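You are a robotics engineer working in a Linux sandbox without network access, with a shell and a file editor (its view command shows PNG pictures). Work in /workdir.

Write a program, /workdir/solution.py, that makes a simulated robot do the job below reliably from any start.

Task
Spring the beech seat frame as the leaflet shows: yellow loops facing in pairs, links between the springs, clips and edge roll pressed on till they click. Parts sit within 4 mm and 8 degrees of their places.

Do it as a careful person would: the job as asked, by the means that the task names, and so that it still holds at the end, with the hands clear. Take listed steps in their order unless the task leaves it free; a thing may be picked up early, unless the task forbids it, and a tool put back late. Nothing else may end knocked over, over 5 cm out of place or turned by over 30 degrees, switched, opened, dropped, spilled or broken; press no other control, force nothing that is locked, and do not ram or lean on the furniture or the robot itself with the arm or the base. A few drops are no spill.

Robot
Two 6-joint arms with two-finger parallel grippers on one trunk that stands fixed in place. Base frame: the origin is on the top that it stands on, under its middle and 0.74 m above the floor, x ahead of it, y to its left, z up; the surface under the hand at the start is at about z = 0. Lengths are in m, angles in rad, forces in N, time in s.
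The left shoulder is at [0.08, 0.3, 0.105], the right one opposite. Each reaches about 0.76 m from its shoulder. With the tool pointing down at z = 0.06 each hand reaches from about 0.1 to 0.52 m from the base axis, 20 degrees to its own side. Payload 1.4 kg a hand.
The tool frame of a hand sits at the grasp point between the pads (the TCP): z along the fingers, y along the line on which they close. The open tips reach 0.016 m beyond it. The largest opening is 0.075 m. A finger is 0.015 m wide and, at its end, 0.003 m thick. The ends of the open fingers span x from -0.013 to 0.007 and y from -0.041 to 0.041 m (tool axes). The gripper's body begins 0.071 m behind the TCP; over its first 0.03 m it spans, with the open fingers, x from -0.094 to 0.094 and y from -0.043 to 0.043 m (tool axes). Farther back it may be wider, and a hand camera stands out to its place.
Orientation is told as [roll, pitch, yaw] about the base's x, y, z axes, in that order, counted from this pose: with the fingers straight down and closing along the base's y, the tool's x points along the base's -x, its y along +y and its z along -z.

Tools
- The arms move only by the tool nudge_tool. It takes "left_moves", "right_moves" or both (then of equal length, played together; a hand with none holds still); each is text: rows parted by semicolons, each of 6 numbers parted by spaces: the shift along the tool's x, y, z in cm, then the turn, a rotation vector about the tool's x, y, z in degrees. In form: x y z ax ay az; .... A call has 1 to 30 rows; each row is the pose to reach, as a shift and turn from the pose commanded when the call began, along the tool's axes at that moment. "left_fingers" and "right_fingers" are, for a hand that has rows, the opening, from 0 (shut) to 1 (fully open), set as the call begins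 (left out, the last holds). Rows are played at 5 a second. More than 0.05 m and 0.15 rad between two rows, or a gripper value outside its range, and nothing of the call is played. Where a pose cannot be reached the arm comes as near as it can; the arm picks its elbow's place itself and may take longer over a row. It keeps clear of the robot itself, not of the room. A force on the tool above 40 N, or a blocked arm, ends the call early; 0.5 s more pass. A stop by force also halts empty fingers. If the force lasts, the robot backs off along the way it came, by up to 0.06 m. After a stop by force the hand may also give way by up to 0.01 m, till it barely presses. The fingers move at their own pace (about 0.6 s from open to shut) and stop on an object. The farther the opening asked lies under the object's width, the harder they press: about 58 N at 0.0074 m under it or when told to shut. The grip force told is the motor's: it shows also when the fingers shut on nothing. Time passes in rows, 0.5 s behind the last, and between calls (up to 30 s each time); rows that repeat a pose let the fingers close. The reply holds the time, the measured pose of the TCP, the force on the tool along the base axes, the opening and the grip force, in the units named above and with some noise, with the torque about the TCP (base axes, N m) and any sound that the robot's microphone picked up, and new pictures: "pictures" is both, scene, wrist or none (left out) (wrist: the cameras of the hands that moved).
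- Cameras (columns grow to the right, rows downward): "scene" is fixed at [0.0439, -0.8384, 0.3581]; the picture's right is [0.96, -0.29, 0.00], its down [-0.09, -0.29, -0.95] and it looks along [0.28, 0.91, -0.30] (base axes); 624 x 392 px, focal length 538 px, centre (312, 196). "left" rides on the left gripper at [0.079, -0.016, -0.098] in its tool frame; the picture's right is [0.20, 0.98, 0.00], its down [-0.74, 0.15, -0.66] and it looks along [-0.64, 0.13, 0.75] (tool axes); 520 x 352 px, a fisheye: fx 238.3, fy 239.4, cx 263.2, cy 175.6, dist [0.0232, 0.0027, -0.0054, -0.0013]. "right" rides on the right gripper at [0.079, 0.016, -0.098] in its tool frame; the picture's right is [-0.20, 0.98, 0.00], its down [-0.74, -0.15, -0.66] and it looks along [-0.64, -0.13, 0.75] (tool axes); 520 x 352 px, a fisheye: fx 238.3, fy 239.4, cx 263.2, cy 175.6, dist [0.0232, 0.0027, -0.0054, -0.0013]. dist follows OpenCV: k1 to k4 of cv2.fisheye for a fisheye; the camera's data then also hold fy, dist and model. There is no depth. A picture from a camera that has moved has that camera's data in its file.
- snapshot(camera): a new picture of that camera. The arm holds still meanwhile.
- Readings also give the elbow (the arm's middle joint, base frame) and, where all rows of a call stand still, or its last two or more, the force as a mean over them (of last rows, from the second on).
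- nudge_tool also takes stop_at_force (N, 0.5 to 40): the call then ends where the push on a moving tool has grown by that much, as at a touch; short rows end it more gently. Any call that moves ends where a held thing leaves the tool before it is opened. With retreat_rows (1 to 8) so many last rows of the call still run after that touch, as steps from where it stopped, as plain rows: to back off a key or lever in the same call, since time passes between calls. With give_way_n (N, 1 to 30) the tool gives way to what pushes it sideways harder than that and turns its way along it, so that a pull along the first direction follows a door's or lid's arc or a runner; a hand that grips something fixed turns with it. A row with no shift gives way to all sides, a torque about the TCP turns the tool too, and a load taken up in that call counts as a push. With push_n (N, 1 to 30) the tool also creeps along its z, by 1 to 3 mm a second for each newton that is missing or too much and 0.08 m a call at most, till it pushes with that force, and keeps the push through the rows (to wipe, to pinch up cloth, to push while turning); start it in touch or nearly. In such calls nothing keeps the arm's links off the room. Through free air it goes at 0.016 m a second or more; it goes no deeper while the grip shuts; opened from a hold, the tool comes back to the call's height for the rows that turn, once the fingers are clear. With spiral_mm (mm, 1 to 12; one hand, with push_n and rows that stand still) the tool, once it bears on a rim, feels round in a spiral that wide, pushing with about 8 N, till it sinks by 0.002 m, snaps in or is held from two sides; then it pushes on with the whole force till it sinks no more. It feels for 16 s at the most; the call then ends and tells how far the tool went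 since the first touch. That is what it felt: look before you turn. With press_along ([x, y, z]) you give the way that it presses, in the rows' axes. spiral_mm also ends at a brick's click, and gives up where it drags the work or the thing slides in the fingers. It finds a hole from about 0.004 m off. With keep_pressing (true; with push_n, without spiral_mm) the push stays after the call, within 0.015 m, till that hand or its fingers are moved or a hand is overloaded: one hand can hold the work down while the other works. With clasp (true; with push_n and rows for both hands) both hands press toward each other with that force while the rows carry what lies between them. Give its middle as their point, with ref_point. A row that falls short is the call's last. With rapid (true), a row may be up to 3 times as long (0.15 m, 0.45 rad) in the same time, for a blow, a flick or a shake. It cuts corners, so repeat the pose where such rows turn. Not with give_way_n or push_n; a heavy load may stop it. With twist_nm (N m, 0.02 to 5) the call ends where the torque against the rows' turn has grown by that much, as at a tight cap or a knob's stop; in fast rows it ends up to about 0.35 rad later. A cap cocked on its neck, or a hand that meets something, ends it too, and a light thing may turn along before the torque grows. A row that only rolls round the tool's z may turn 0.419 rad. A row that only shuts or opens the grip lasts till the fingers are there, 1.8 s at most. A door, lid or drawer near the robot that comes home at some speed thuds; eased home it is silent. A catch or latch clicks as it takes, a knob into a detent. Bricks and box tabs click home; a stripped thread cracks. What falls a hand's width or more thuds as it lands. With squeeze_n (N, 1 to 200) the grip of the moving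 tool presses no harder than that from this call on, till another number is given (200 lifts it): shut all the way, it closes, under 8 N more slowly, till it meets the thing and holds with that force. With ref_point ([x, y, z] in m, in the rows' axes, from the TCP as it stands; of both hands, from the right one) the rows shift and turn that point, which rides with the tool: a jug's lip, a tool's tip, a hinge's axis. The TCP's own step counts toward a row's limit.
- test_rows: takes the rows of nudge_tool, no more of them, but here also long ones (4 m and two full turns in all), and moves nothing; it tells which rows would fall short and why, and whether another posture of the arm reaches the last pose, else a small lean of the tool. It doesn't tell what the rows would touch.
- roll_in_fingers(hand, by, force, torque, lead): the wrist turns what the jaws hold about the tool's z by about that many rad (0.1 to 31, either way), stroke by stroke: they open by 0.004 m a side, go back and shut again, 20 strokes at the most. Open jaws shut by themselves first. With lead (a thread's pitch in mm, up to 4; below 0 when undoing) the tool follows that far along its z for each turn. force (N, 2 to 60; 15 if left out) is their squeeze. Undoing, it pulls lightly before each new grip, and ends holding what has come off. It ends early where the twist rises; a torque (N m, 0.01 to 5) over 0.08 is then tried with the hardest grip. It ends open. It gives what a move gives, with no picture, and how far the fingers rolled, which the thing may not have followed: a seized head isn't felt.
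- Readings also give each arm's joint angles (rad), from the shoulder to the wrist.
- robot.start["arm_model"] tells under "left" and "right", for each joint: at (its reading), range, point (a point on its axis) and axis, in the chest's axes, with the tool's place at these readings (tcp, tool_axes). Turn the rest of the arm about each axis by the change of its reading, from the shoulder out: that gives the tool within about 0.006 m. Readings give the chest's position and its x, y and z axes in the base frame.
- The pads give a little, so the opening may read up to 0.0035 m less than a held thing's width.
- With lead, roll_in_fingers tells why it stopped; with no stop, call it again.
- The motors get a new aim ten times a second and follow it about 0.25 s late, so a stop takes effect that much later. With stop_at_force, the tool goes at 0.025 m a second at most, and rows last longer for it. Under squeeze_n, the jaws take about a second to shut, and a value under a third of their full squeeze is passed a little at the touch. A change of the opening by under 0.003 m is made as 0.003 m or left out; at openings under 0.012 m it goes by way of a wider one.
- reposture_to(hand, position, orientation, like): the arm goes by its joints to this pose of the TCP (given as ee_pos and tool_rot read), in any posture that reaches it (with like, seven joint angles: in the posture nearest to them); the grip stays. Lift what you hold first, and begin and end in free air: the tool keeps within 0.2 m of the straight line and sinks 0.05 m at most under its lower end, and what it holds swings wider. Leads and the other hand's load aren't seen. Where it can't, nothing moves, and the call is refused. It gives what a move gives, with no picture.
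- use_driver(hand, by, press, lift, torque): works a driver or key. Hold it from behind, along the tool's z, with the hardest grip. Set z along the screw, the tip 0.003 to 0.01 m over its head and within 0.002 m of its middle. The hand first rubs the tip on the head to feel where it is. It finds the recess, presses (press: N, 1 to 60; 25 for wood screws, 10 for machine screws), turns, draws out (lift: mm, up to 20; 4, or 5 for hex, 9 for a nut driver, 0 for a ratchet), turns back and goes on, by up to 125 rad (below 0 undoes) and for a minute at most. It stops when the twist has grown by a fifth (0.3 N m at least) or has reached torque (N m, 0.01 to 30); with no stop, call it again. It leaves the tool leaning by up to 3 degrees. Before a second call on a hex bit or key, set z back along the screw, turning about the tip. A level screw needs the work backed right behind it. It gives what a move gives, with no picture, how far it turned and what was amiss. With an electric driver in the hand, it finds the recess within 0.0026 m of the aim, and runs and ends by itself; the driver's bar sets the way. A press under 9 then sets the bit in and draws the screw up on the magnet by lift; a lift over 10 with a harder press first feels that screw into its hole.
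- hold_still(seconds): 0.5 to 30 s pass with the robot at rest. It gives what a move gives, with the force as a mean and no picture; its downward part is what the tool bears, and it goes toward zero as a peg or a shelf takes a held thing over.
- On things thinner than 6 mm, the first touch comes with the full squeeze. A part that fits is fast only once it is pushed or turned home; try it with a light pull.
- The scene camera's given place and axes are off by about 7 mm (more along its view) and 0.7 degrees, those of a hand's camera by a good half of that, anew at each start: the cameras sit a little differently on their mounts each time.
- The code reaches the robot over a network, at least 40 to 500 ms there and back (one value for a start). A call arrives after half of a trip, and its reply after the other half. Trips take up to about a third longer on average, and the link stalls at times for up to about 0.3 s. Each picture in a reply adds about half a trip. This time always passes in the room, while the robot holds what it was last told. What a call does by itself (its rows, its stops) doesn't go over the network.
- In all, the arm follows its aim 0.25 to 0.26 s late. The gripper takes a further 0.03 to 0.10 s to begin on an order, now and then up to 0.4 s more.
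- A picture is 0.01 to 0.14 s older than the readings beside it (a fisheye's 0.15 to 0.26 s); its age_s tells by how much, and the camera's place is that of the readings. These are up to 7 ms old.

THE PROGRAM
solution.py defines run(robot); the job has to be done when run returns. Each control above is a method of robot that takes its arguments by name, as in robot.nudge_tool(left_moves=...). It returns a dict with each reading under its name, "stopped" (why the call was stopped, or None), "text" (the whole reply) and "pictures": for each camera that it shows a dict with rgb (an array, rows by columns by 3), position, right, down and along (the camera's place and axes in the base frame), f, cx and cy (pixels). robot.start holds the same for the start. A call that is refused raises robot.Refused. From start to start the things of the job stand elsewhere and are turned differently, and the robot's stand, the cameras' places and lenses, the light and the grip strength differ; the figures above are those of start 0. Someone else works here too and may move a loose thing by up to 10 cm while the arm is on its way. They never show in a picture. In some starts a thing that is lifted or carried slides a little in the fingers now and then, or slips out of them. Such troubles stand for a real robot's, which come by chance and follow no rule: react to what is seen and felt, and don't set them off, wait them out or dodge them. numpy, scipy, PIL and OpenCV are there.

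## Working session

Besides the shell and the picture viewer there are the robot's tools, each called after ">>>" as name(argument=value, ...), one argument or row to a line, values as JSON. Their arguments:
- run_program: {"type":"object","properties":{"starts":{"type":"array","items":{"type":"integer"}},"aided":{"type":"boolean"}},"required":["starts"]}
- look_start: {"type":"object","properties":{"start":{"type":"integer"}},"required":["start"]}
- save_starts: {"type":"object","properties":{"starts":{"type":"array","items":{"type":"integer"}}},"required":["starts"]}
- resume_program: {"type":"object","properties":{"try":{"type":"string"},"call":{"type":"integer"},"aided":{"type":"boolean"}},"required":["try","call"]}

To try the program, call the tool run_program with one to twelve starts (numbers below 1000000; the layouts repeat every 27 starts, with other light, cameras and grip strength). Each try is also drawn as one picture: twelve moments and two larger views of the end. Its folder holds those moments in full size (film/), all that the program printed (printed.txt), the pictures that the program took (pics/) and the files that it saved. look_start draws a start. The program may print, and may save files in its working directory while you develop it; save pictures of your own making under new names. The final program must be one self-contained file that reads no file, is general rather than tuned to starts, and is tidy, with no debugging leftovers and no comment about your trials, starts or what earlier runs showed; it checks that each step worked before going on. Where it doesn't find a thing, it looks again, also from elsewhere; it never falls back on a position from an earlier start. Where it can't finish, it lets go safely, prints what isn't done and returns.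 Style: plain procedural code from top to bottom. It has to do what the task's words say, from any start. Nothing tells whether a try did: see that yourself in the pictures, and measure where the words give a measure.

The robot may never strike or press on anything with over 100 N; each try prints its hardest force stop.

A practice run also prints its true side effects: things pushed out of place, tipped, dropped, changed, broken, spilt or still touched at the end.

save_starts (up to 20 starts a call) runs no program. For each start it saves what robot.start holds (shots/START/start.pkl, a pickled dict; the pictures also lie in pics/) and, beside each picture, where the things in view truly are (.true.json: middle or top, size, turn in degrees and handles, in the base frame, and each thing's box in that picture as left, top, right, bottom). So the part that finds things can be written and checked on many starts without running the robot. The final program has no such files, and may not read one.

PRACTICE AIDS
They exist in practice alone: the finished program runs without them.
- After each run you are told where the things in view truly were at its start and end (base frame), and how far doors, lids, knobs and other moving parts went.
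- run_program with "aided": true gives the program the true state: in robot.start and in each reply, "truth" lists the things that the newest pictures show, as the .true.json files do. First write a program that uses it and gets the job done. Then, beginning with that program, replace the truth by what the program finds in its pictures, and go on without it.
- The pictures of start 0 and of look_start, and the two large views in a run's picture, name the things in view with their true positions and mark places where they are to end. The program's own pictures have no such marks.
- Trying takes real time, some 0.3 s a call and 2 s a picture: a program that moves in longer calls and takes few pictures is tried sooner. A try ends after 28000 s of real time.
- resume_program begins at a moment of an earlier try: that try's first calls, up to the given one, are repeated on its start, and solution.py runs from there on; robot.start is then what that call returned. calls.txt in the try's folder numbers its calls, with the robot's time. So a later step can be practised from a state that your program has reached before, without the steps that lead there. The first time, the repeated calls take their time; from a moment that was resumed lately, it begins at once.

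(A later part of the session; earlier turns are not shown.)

View /workdir/tmp/m.png

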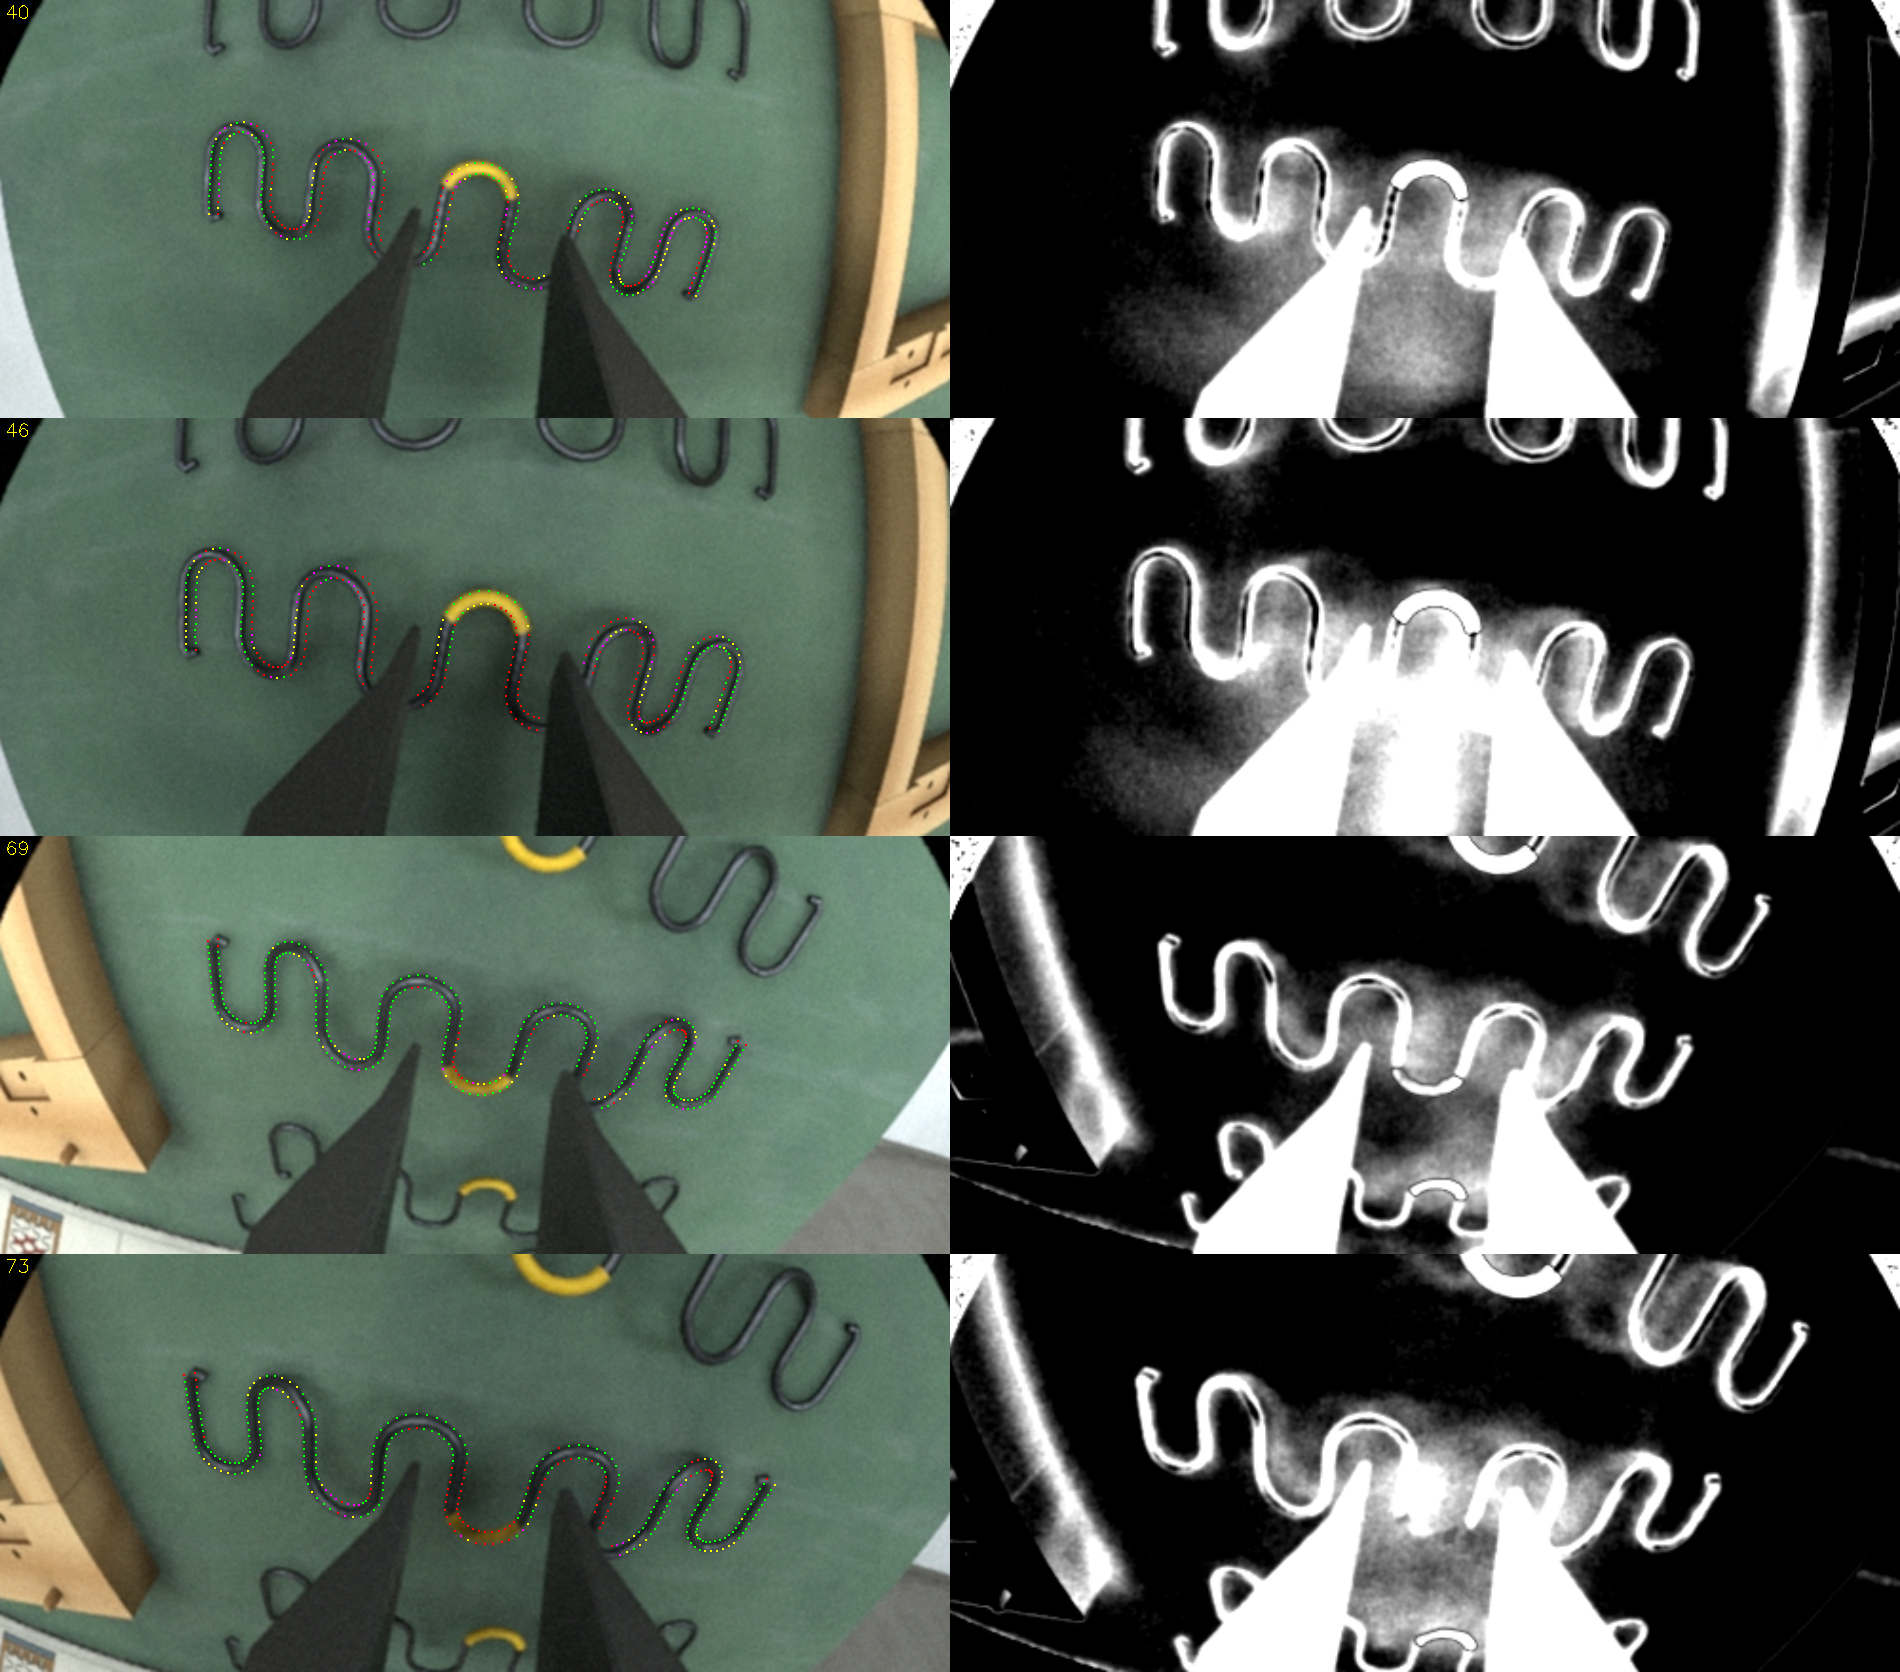

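```bash
cd /workdir; ls; wc -l src/*.py dev/*.py
```

```text
build.sh
dev
pics
runs
shots
solution.py
src
start0
tmp
  122 src/a_geom.py
  131 src/b_shapes.py
  237 src/c_sight.py
   62 src/d_calib.py
   98 src/e_plan.py
  157 src/f_move.py
  148 src/g_world.py
  142 src/h_handle.py
   59 src/z_main.py
   32 dev/cam.py
   82 dev/env.py
   14 dev/ik.py
   25 dev/kin.py
   34 dev/lib0.py
   44 dev/rec.py
   22 dev/runs.py
 1409 total
```

```bash
cd /workdir; cat src/a_geom.py src/b_shapes.py src/c_sight.py
```

```text
import cv2
import numpy as np
from scipy.optimize import linear_sum_assignment
from scipy.spatial.transform import Rotation

# ---------------------------------------------------------------- poses

SIDES = ('left', 'right')
UP = np.array([0.0, 0.0, 1.0])


def shift(x=0.0, y=0.0, z=0.0):
    pose = np.eye(4)
    pose[:3, 3] = x, y, z
    return pose


def turn(axis, angle):
    """Rotation about axis 0, 1 or 2."""
    pose = np.eye(4)
    i, j = (axis + 1) % 3, (axis + 2) % 3
    pose[i, i] = pose[j, j] = np.cos(angle)
    pose[j, i] = np.sin(angle)
    pose[i, j] = -pose[j, i]
    return pose


def flat(x, y, yaw, z=0.0):
    return shift(x, y, z) @ turn(2, yaw)


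def inv(pose):
    out = np.eye(4)
    out[:3, :3] = pose[:3, :3].T
    out[:3, 3] = -pose[:3, :3].T @ pose[:3, 3]
    return out


def from_vector(v):
    """Pose from a shift and a rotation vector."""
    pose = shift(*v[:3])
    pose[:3, :3] = cv2.Rodrigues(np.array(v[3:], float))[0]
    return pose


def to_vector(pose):
    return np.r_[pose[:3, 3], Rotation.from_matrix(pose[:3, :3]).as_rotvec()]


def apply(pose, points):
    return points @ pose[:3, :3].T + pose[:3, 3]


def yaw_of(pose):
    return np.arctan2(pose[1, 0], pose[0, 0])


def wrap(angle, period=2 * np.pi):
    return (angle + period / 2) % period - period / 2


def length(v):
    return np.linalg.norm(v, axis=-1)


def unit(v):
    return v / np.maximum(length(v), 1e-12)[..., None]


# ---------------------------------------------------------------- arm kinematics

MIRROR = {'left': -1, 'right': 1}
BASE = {'left': np.array([0.06, 0.3, 0.105]), 'right': np.array([0.06, -0.3, 0.105])}
JOINT_LOW = np.array([-2.583, -1.536, 0.035, -1.536, 0.035, -2.059])
JOINT_HIGH = np.array([3.019, 2.059, 3.054, 1.536, 3.107, 2.059])
UPPER_ARM, FOREARM, ELBOW_BEND = 0.264, np.hypot(0.245, 0.06), np.arctan2(0.06, 0.245)
WRIST_TO_TCP = np.array([0.044, 0.0, 0.166])
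TOOL_DOWN = np.diag([-1.0, 1.0, -1.0, 1.0])


def chain(side, q):
    """Point and axis of each joint, and the pose of the TCP."""
    m = MIRROR[side]
    steps = ((BASE[side], 2, m, q[0]), ((0.02, 0, 0), 1, 1, q[1]), ((0, 0, UPPER_ARM), 1, 1, q[2]),
             ((-0.06, 0, 0.245), 1, 1, q[3]), ((0, 0, 0.074), 0, m, q[4] - np.pi / 2), ((0, 0, 0), 2, m, q[5]))
    pose, points, axes = np.eye(4), [], []
    for offset, axis, sign, angle in steps:
        pose = pose @ shift(*offset) @ turn(axis, sign * angle)
        points.append(pose[:3, 3])
        axes.append(sign * pose[:3, axis])
    return np.array(points), np.array(axes), pose @ shift(*WRIST_TO_TCP)


def forward(side, q):
    return chain(side, q)[2]


def jacobian(side, q):
    points, axes, tcp = chain(side, q)
    return np.c_[np.cross(axes, tcp[:3, 3] - points), axes].T


def inverse(side, tcp):
    """Joint angles for one TCP pose or a stack of them; the elbow comes out straight where the arm is too short."""
    m = MIRROR[side]
    x, y, z = np.moveaxis(tcp[..., :3, 3] - tcp[..., :3, :3] @ WRIST_TO_TCP - BASE[side], -1, 0)
    heading = np.arctan2(y, x)
    cos, sin = np.cos(heading)[..., None], np.sin(heading)[..., None]
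    radial, across = cos * tcp[..., 0, :3] + sin * tcp[..., 1, :3], cos * tcp[..., 1, :3] - sin * tcp[..., 0, :3]
    pitch = np.arctan2(radial[..., 2], tcp[..., 2, 2]) % (2 * np.pi)
    out, up = np.hypot(x, y) - 0.02 - 0.074 * np.sin(pitch), z - 0.074 * np.cos(pitch)
    bend = np.arccos(np.clip((out ** 2 + up ** 2 - UPPER_ARM ** 2 - FOREARM ** 2) / (2 * UPPER_ARM * FOREARM), -1, 1))
    shoulder = np.arctan2(out, up) - np.arctan2(FOREARM * np.sin(bend), UPPER_ARM + FOREARM * np.cos(bend))
    elbow = bend + ELBOW_BEND
    return np.stack([m * heading, shoulder, elbow, pitch - shoulder - elbow,
                     np.pi / 2 - m * np.arcsin(np.clip(across[..., 2], -1, 1)),
                     m * np.arctan2(across[..., 0], across[..., 1])], axis=-1)


def margin(q):
    """How far postures are from the joint stops and from the stretched elbow (rad)."""
    return np.minimum(np.minimum(q - JOINT_LOW, JOINT_HIGH - q).min(-1), q[..., 2] - ELBOW_BEND - 0.2)


# ---------------------------------------------------------------- shapes (m)

WIRE = 0.002
FRAME_TOP, POCKET_FLOOR, BOARD_TOP = 0.032, 0.0275, 0.020
POCKETS = (-0.093, -0.031, 0.031, 0.093)
SPRING_END, PEG_X, PEG_Y = 0.11025, 0.110, -0.146


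def box(x0, x1, y0, y1, z0, z1):
    return np.array([(x, y, z) for x in (x0, x1) for y in (y0, y1) for z in (z0, z1)])


def ring(x, y, z, radius):
    angles = np.arange(20) * np.pi / 10
    return np.c_[x + radius * np.cos(angles), y + radius * np.sin(angles), np.full(20, z)]


def rounded_box(x, y, z0, z1, radius):
    ball = np.concatenate([ring(0, 0, radius * np.sin(a), radius * np.cos(a))[::2] for a in np.linspace(-1.5, 1.5, 7)])
    core = box(radius - x, x - radius, radius - y, y - radius, z0 + radius, z1 - radius)
    return (core[:, None] + ball).reshape(-1, 3)


def border(x, y, z, count=24, middle=0.0):
    """Points round a rectangle of half sizes x and y."""
    corners = np.array([(-x, -y), (x, -y), (x, y), (-x, y), (-x, -y)]) + (0, middle)
    arc = np.r_[0, np.cumsum(length(np.diff(corners, axis=0)))]
    stops = (np.arange(count) + 0.5) * arc[-1] / count
    return np.c_[np.interp(stops, arc, corners[:, 0]), np.interp(stops, arc, corners[:, 1]), np.full(count, z)]


# A shape is made of convex 'pieces' or of a bent 'line', and may bear 'details' of other colours. Its 'marks' tell which colour shows where,
# 'key' is the point by whose colour it is first noticed, and 'period' the turn after which it looks the same.
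# 'grips' lists the hand's yaw, the width held and a penalty; 'tips' is how low the fingers reach on it.

def frame_shape():
    """Origin on the table in the middle of the opening, x along the pocket rails, the pegs at -y."""
    pieces = [box(s * 0.132, s * 0.160, -0.160, 0.140, 0, FRAME_TOP) for s in (-1, 1)]
    lands = np.r_[-0.16, np.add.outer(POCKETS, (-0.0235, 0.0235)).ravel(), 0.16].reshape(-1, 2)
    holes = []
    for s, outer in ((-1, 0.160), (1, 0.140)):
        pieces += [box(-0.16, 0.16, s * 0.09, s * outer, 0, POCKET_FLOOR),
                   box(-0.16, 0.16, s * 0.1138, s * outer, 0, FRAME_TOP)]
        pieces += [box(x0, x1, s * 0.09, s * 0.115, 0.02, FRAME_TOP) for x0, x1 in lands]
        holes += [(ring(x, s * (SPRING_END + y), z, 0.0032), 'hole')
                  for x in POCKETS for y, z in ((-0.01, POCKET_FLOOR), (0.01, FRAME_TOP))]
    pieces += [np.r_[ring(x, PEG_Y, FRAME_TOP, 0.004), ring(x, PEG_Y, 0.043, 0.004)] for x in (-PEG_X, PEG_X)]
    marks = dict(wood=np.r_[border(0.152, 0.142, FRAME_TOP, 32, -0.01), border(0.14, 0.098, 0.03, 32)],
                 table=np.r_[border(0.18, 0.17, 0.016, 32, -0.01), border(0.112, 0.07, 0.016)])
    return dict(name='frame', colour='wood', pieces=pieces, details=holes, marks=marks, period=2 * np.pi,
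                key=('wood', (0, 0, FRAME_TOP)), area=0.006, scatter=0.07)


def board_shape():
    """The board that holds the clips: origin on the table under its middle, y along it."""
    marks = dict(wood=np.r_[border(0.05, 0.084, BOARD_TOP), border(0.002, 0.08, BOARD_TOP, 8)],
                 table=border(0.069, 0.104, 0.01))
    return dict(name='board', colour='wood', pieces=[box(-0.055, 0.055, -0.09, 0.09, 0, BOARD_TOP)], marks=marks,
                period=np.pi, key=('wood', (0, 0, BOARD_TOP)), area=0.003, scatter=0.03)


def spring_shape():
    """Origin under its middle, y along it, the yellow loop at +x."""
    pitch, radius, arm = 0.0245, 0.01225, 0.00775
    angles = np.linspace(-np.pi / 2, np.pi / 2, 14)
    line = [(-0.018, -SPRING_END)]
    for loop in range(-4, 5):
        side = 1 - 2 * (loop % 2)
        line += [(side * (arm + radius * np.cos(a)), loop * pitch + radius * np.sin(a)) for a in angles]
    line = np.array(line + [(-0.018, SPRING_END)])
    arc = np.r_[0, np.cumsum(length(np.diff(line, axis=0)))]
    x, y = (np.interp(np.linspace(0, arc[-1], 200), arc, column) for column in line.T)
    line = np.c_[x, y, np.interp(np.abs(y), (0.03675, 0.06125, 0.08575), (0.0186, 0.0115, WIRE))]
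    marks = dict(wire=line[::3], yellow=line[96:104], table=line[::11] * (-1, 1, 1) * (0.4, 1, 1))
    return dict(name='spring', colour='wire', line=line, marks=marks, period=2 * np.pi,
                key=('yellow', (0.016, 0, 0.0186)), area=0.00003, scatter=0.002, grips=[(0, 0.0285, 0)], tips=0.010, entry=0.0045, force=0)


def clip_shape():
    """Origin in the middle of its body's underside, x along it."""
    pins = [np.r_[ring(x, 0, 0.001, 0.0027), ring(x, 0, -0.011, 0.0027), ring(x, 0, -0.014, 0.0012)] for x in (-0.01, 0.01)]
    return dict(name='clip', colour='white', pieces=[rounded_box(0.016, 0.008, 0, 0.012, 0.0018)] + pins, period=np.pi,
                grips=[(0, 0.016, 0), (np.pi / 2, 0.032, 0.3)], tips=0.003, entry=0.014, force=25)


def link_shape():
    """Origin under its middle, x along it."""
    feet = [np.r_[ring(x, 0, 0.01, 0.008), ring(x, 0, 0.003, 0.008), ring(x, 0, 0, 0.006)] for x in (-0.0226, 0.0226)]
    marks = dict(red=border(0.028, 0.005, 0.017, 16), table=border(0.042, 0.02, 0.01))
    return dict(name='link', colour='red', pieces=[rounded_box(0.032, 0.009, 0.0088, 0.019, 0.002)] + feet, marks=marks,
                period=np.pi, key=('red', (0, 0, 0.015)), area=0.0004, scatter=0.008,
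                grips=[(0, 0.018, 0), (np.pi / 2, 0.064, 0.8)], tips=0.0105, entry=0.0088, force=0)


def roll_shape():
    """Origin in the middle of its underside, x along it."""
    arc = np.linspace(0, np.pi, 13)
    profile = [(-0.0124, 0), (0.0124, 0), *zip(0.0124 * np.cos(arc), 0.016 + 0.009 * np.sin(arc))]
    marks = dict(blue=np.r_[border(0.148, 0.006, 0.015), [(-0.15, 0, 0.015), (0.15, 0, 0.015)] * 3],
                 table=np.r_[border(0.17, 0.027, 0.012), [(-0.168, 0, 0.012), (0.168, 0, 0.012)] * 3])
    return dict(name='edge roll', colour='blue', pieces=[np.array([(x, y, z) for x in (-0.155, 0.155) for y, z in profile])],
                marks=marks, period=np.pi, key=('blue', (0, 0, 0.015)), area=0.0015, scatter=0.04,
                grips=[(0, 0.025, 0)], tips=0.005, entry=0.012, force=25)


FINGER = 1e-3 * np.array([(15.8, 6.3, 0.2, 2.8, -3.6, 0.1), (4.6, 6.3, 0.2, 4.7, -14.2, 0.1), (-9.5, 6.3, 0.8, 7.2, -26.8, 0.7),
                          (-53.2, 6.3, 3.6, 25.2, -58.7, 2.8), (-64.0, 6.3, 4.5, 25.5, -63.0, 4.5)])
GRIPPER_BODY = dict(pieces=[box(-0.07, 0.007, -0.075, 0.075, -0.095, -0.0635)])


def finger_shape(width, sections=FINGER):
    """Both fingers in the tool's axes, from their three-cornered sections."""
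    slices = [[np.array([(x, side * (width / 2 + y), z) for x, y in ((front, inner), (front, outer), (back, heel))])
               for z, front, inner, outer, back, heel in sections] for side in (-1, 1)]
    return dict(colour='dark', pieces=[np.r_[a, b] for finger in slices for a, b in zip(finger, finger[1:])])


FRAME, BOARD, SPRING = frame_shape(), board_shape(), spring_shape()
CLIP, LINK, ROLL = clip_shape(), link_shape(), roll_shape()

SLOTS = [shift(x, y, BOARD_TOP) for x in (-0.028, 0.028) for y in (-0.069, -0.023, 0.023, 0.069)]

# The leaflet's steps: which kind of part goes to which poses on the frame.
STEPS = [(SPRING, [flat(x, 0, 0, POCKET_FLOOR) for x in POCKETS[::2]]),
         (SPRING, [flat(x, 0, np.pi, POCKET_FLOOR) for x in POCKETS[1::2]]),
         (CLIP, [flat(x, y, np.pi / 2, FRAME_TOP) for x in POCKETS for y in (-SPRING_END, SPRING_END)]),
         (LINK, [shift(x, 0, 0.0393) for x in (-0.062, 0.062)]),
         (LINK, [shift(0, y, 0.0393) for y in (-0.0245, 0.0245)]),
         (ROLL, [shift(0, PEG_Y, FRAME_TOP)])]


# ---------------------------------------------------------------- pictures

def ramp(value, low, high):
    return np.clip((value - low) / (high - low), 0, 1)


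def colour_classes(rgb):
    """How much each pixel is of each material, judged against the green of the table."""
    logs = np.log(cv2.GaussianBlur(rgb, (0, 0), 0.7) + 4)
    hue = np.dstack([logs[..., 0] - logs[..., 1], logs[..., 2] - logs[..., 1], logs[..., 1]])
    green = np.array([-0.19, -0.17, 4.7])
    for spread in (0.13, 0.08, 0.06):
        alike = (length(hue[..., :2] - green[:2]) < spread) & (hue[..., 2] > 3.6)
        if alike.sum() > 500:
            green = np.median(hue[alike], axis=0)
    red, blue, light = np.moveaxis(hue - green, -1, 0).astype(np.float32)
    lit = ramp(light, -1.5, -1.1)
    warm = ramp(red - blue, 0.15, 0.4)
    table = ramp(np.hypot(red, blue), 0.2, 0.08) * lit
    yellow = ramp(blue + 1.2 * red, 0.2, 0.0) * ramp(red, 0.05, 0.2) * ramp(light, -0.3, 0.0)
    scarlet = ramp(red + 0.5 * blue, 0.45, 0.75)
    sky = ramp(blue - red, 0.03, 0.18) * ramp(blue, 0.08, 0.2) * lit
    dark = ramp(light, -0.05, -0.5)
    return dict(table=table, yellow=yellow, red=scarlet, blue=sky, dark=dark,
                wood=warm * (1 - scarlet) * (1 - yellow) * lit,
                white=(1 - warm) * (1 - table) * (1 - sky) * ramp(light, -0.6, -0.2),
                wire=np.maximum(yellow, dark * (1 - scarlet)),
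                hole=ramp(light, 0.2, -0.5))


def camera_pose(picture):
    pose = shift(*picture['position'])
    u, _, vt = np.linalg.svd(np.array([picture['right'], picture['down'], picture['along']]).T)
    pose[:3, :3] = u @ vt
    return pose


def make_view(picture, camera):
    rgb = picture['rgb'].astype(np.float32)
    return dict(camera=camera, rgb=rgb, colours=colour_classes(rgb), dist=np.array(picture['dist']),
                focal=np.array([picture['f'], picture['fy']]), centre=np.array([picture['cx'], picture['cy']]))


def project(view, points):
    local = (points - view['camera'][:3, 3]) @ view['camera'][:3, :3]
    radius = np.maximum(np.hypot(local[..., 0], local[..., 1]), 1e-9)
    angle = np.arctan2(radius, local[..., 2])
    square = np.minimum(angle, 1.25) ** 2
    bent = angle * (1 + square * np.polyval(view['dist'][::-1], square))
    return local[..., :2] * (bent / radius)[..., None] * view['focal'] + view['centre']


def sample(image, pixels):
    pixels = pixels.astype(np.float32)
    return cv2.remap(image, pixels[..., 0], pixels[..., 1], cv2.INTER_LINEAR)


# ---------------------------------------------------------------- outlines

def rim(view, corners, spacing=2.5):
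    """Points along the silhouette of a convex piece, and their tangents."""
    rays = unit(corners - view['camera'][:3, 3])
    ahead = unit(rays.mean(0))
    across = unit(np.cross(view['camera'][:3, 1], ahead))
    plane = np.c_[rays @ across, rays @ np.cross(ahead, across)] / np.maximum(rays @ ahead, 0.01)[:, None]
    order = cv2.convexHull(plane.astype(np.float32), returnPoints=False)[:, 0]
    order = np.r_[order, order[0]]
    arc = np.r_[0, np.cumsum(length(np.diff(rays[order], axis=0)))]
    count = max(8, int(arc[-1] * view['focal'][0] / spacing))
    stops = (np.arange(count) + 0.5) * arc[-1] / count
    leg = np.searchsorted(arc, stops) - 1
    tangents = corners[order[leg + 1]] - corners[order[leg]]
    share = (stops - arc[leg]) / (arc[leg + 1] - arc[leg])
    return corners[order[leg]] + tangents * share[:, None], unit(tangents)


def wire_rims(view, line):
    """Both silhouette edges of a bent wire."""
    tangents = unit(np.gradient(line, axis=0))
    aside = WIRE * unit(np.cross(tangents, line - view['camera'][:3, 3]))
    return np.r_[line + aside, line - aside], np.r_[tangents, -tangents]


def paint(mask, view, shape, pose):
    """Mark the pixels that a shape covers."""
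    for corners in shape.get('pieces', ()):
        loop = project(view, rim(view, apply(pose, corners), 2.0)[0])
        cv2.fillPoly(mask, [np.round(loop * 16).astype(np.int32)], 1, shift=4)
    if 'line' in shape:
        line = apply(pose, shape['line'])
        thick = int(2 * WIRE * view['focal'][0] / length(line - view['camera'][:3, 3]).min() + 1)
        cv2.polylines(mask, [np.round(project(view, line) * 16).astype(np.int32)], False, 1, min(thick, 30), shift=4)
    return mask


def blank(view):
    return np.zeros(view['rgb'].shape[:2], np.uint8)


def blind_spot(view, tool, width):
    """Pixels outside the lens's circle or taken up by the hand."""
    rows, columns = np.indices(view['rgb'].shape[:2])
    mask = (np.hypot(columns - view['centre'][0], rows - view['centre'][1]) > 1.07 * view['focal'][0]).astype(np.uint8)
    return paint(paint(mask, view, GRIPPER_BODY, tool), view, finger_shape(width), tool)


def clear_pixels(view, covers=()):
    """Where neither the lens's rim, the hand, nor one of the given things is in the way."""
    mask = view['blind'].copy()
    for shape, pose in covers:
        paint(mask, view, shape, pose)
    return 1 - cv2.dilate(mask, np.ones((5, 5), np.uint8))


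def edge_model(view, shape, pose, clear, with_details):
    """Visible edge points of a shape: place, pixel, outward normal and material."""
    groups = []
    if 'line' in shape:
        groups.append((wire_rims(view, apply(pose, shape['line'])), 'wire'))
    groups += [(rim(view, apply(pose, corners)), shape['colour']) for corners in shape.get('pieces', ())]
    if with_details:
        groups += [(rim(view, apply(pose, corners), 1.8), colour) for corners, colour in shape.get('details', ())]
    points = np.concatenate([edge[0] for edge, _ in groups])
    tangents = np.concatenate([edge[1] for edge, _ in groups])
    colours = np.concatenate([[colour] * len(edge[0]) for edge, colour in groups])
    pixels = project(view, points)
    along = unit(project(view, points + 1e-5 * tangents) - pixels)
    normals = np.c_[along[:, 1], -along[:, 0]]
    keep = sample(clear.astype(np.float32), pixels[None])[0] > 0.9
    if len(shape.get('pieces', ())) > 1:
        own = paint(blank(view), view, shape, pose).astype(np.float32)
        keep &= (sample(own, (pixels + 1.7 * normals)[None])[0] < 0.3) | (colours != shape['colour'])
    return points[keep], pixels[keep], normals[keep], colours[keep]


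def find_edges(view, pixels, normals, colours, reach, clear):
    """Offset along each normal to where the material ends, and how plain that edge is."""
    steps = np.arange(-reach - 2, reach + 2.1, 0.5)
    probes = pixels[:, None] + normals[:, None] * steps[:, None]
    profile = sample(view['rgb'], probes)
    material = np.zeros(probes.shape[:2], np.float32)
    for colour in set(colours):
        material[colours == colour] = sample(view['colours'][colour], probes[colours == colour])
    slope = length(profile[:, 5:-3] - profile[:, 3:-5])
    drop = np.clip(material[:, :-8] - material[:, 8:], 0, 1) * sample(clear.astype(np.float32), probes)[:, 4:-4]
    steps = steps[4:-4]
    peaks = (slope[:, 1:-1] >= slope[:, :-2]) & (slope[:, 1:-1] >= slope[:, 2:])
    plain = (np.minimum(slope / 15, 1) * drop)[:, 1:-1] * peaks
    best = np.argmax(plain * np.sqrt(slope[:, 1:-1]) / (1 + (steps[1:-1] / reach) ** 2), axis=1)
    rows = np.arange(len(best))
    before, at, after = (slope[rows, best + k] for k in range(3))
    offset = steps[best + 1] + 0.25 * np.clip((after - before) / np.maximum(2 * at - before - after, 1e-3), -1, 1)
    return offset, ramp(plain[rows, best], 0.12, 0.4)


def fit(views, shape, guess, spread, covers=(), reaches=(9, 6, 4, 3, 2, 2), about=None):
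    """Refine a pose on the shape's edges.

    spread holds the guess's uncertainty (three shifts, three turns) in the axes of the pose 'about'.
    Returns the pose, the share of the expected edges that were seen, their number, and the covariance in those axes.
    """
    about = guess if about is None else about
    local, spread = inv(about) @ guess, np.array(spread)
    clears = [clear_pixels(view, covers) for view in views]
    nudges = [from_vector(1e-5 * row) for row in np.eye(6)]
    change = np.zeros(6)
    for reach in reaches:
        base = about @ from_vector(change)
        slopes, offsets, weights = [], [], []
        for view, clear in zip(views, clears):
            points, pixels, normals, colours = edge_model(view, shape, base @ local, clear, reach <= 4)
            if len(points) < 3:
                continue
            offset, weight = find_edges(view, pixels, normals, colours, reach, clear)
            moved = np.array([project(view, apply(base @ nudge @ inv(base), points)) for nudge in nudges])
            slopes.append(np.einsum('knd,nd->nk', moved - pixels, normals) / 1e-5 * spread)
            offsets.append(offset)
            weights.append(weight)
        if not slopes:
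            return dict(pose=guess, share=0.0, seen=0, covariance=np.diag(spread ** 2))
        slopes, offsets, weights = (np.concatenate(x) for x in (slopes, offsets, weights))
        step = np.zeros(6)
        for scale in np.geomspace(reach / 1.5, reach / 5, 4):
            weight = weights / (1 + ((offsets - slopes @ step) / scale) ** 2) / max(1.0, reach / 3) ** 2
            information = slopes.T * weight @ slopes + np.eye(6)
            step = np.linalg.solve(information, slopes.T * weight @ offsets - change / spread)
        change = to_vector(from_vector(change) @ from_vector(step * spread))
    seen = np.sum((np.abs(offsets - slopes @ step) < 1.0) & (weights > 0.3))
    return dict(pose=about @ from_vector(change) @ local, share=seen / len(offsets), seen=seen,
                covariance=np.linalg.inv(information) * np.outer(spread, spread))


# ---------------------------------------------------------------- searching

CELL, MAP_CORNER = 0.003, np.array([-0.1, -0.81])
MAP_POINTS = MAP_CORNER + CELL * np.stack(np.meshgrid(np.arange(300), np.arange(540)), axis=-1)
RANDOM = np.random.default_rng(0)


def evidence(view, colour):
    """1 where a colour shows, -1 where another does, 0 where the picture tells nothing."""
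    return (2 * view['colours'][colour] - 1) * (1 - view['blind']).astype(np.float32)


def overhead(view, colour, height):
    """The evidence for a colour on a level plane, as a map."""
    return sample(evidence(view, colour), project(view, np.dstack([MAP_POINTS, np.full(MAP_POINTS.shape[:2], height)])))


def spots(view, shape):
    """Middles of the patches that have a shape's key colour."""
    colour, key = shape['key']
    _, _, stats, middles = cv2.connectedComponentsWithStats((overhead(view, colour, key[2]) > 0).astype(np.uint8))
    return MAP_CORNER + CELL * middles[1:][stats[1:, cv2.CC_STAT_AREA] * CELL ** 2 > shape['area']]


def agreement(view, shape, pose):
    """How well the worst of a shape's colours shows at its marks, from -1 to 1."""
    return min(sample(evidence(view, colour), project(view, apply(pose, marks))[None]).mean() for colour, marks in shape['marks'].items())


def best_match(view, shape, spot):
    """The level pose near a spot that agrees best with a shape's marks, and its score up to 1."""
    images = {colour: cv2.GaussianBlur(evidence(view, colour), (0, 0), 0.7) for colour in shape['marks']}
    key, scatter = np.array(shape['key'][1]) * (1, 1, 0), np.array([shape['scatter'], shape['scatter'], 0.2])
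    tries = np.c_[spot + scatter[:2] * RANDOM.normal(size=(1500, 2)), RANDOM.uniform(-np.pi, np.pi, 1500)]
    for shrink in (0.5, 0.25, 0.12, 0.06, 0.03):
        heading, scores = np.exp(1j * tries[:, 2:]), 0
        for colour, marks in shape['marks'].items():
            places = (marks - key)[:, :2] @ (1, 1j) * heading + tries[:, :1] + 1j * tries[:, 1:2]
            points = np.dstack([places.real, places.imag, np.broadcast_to(marks[:, 2], places.shape)])
            scores = scores + sample(images[colour], project(view, points)).mean(1) / len(images)
        best = tries[np.argsort(-scores)[:25]]
        tries = np.r_[best, np.repeat(best, 20, axis=0) + shrink * scatter * RANDOM.normal(size=(500, 3))]
    return flat(*best[0]) @ shift(*-key), scores.max()
```

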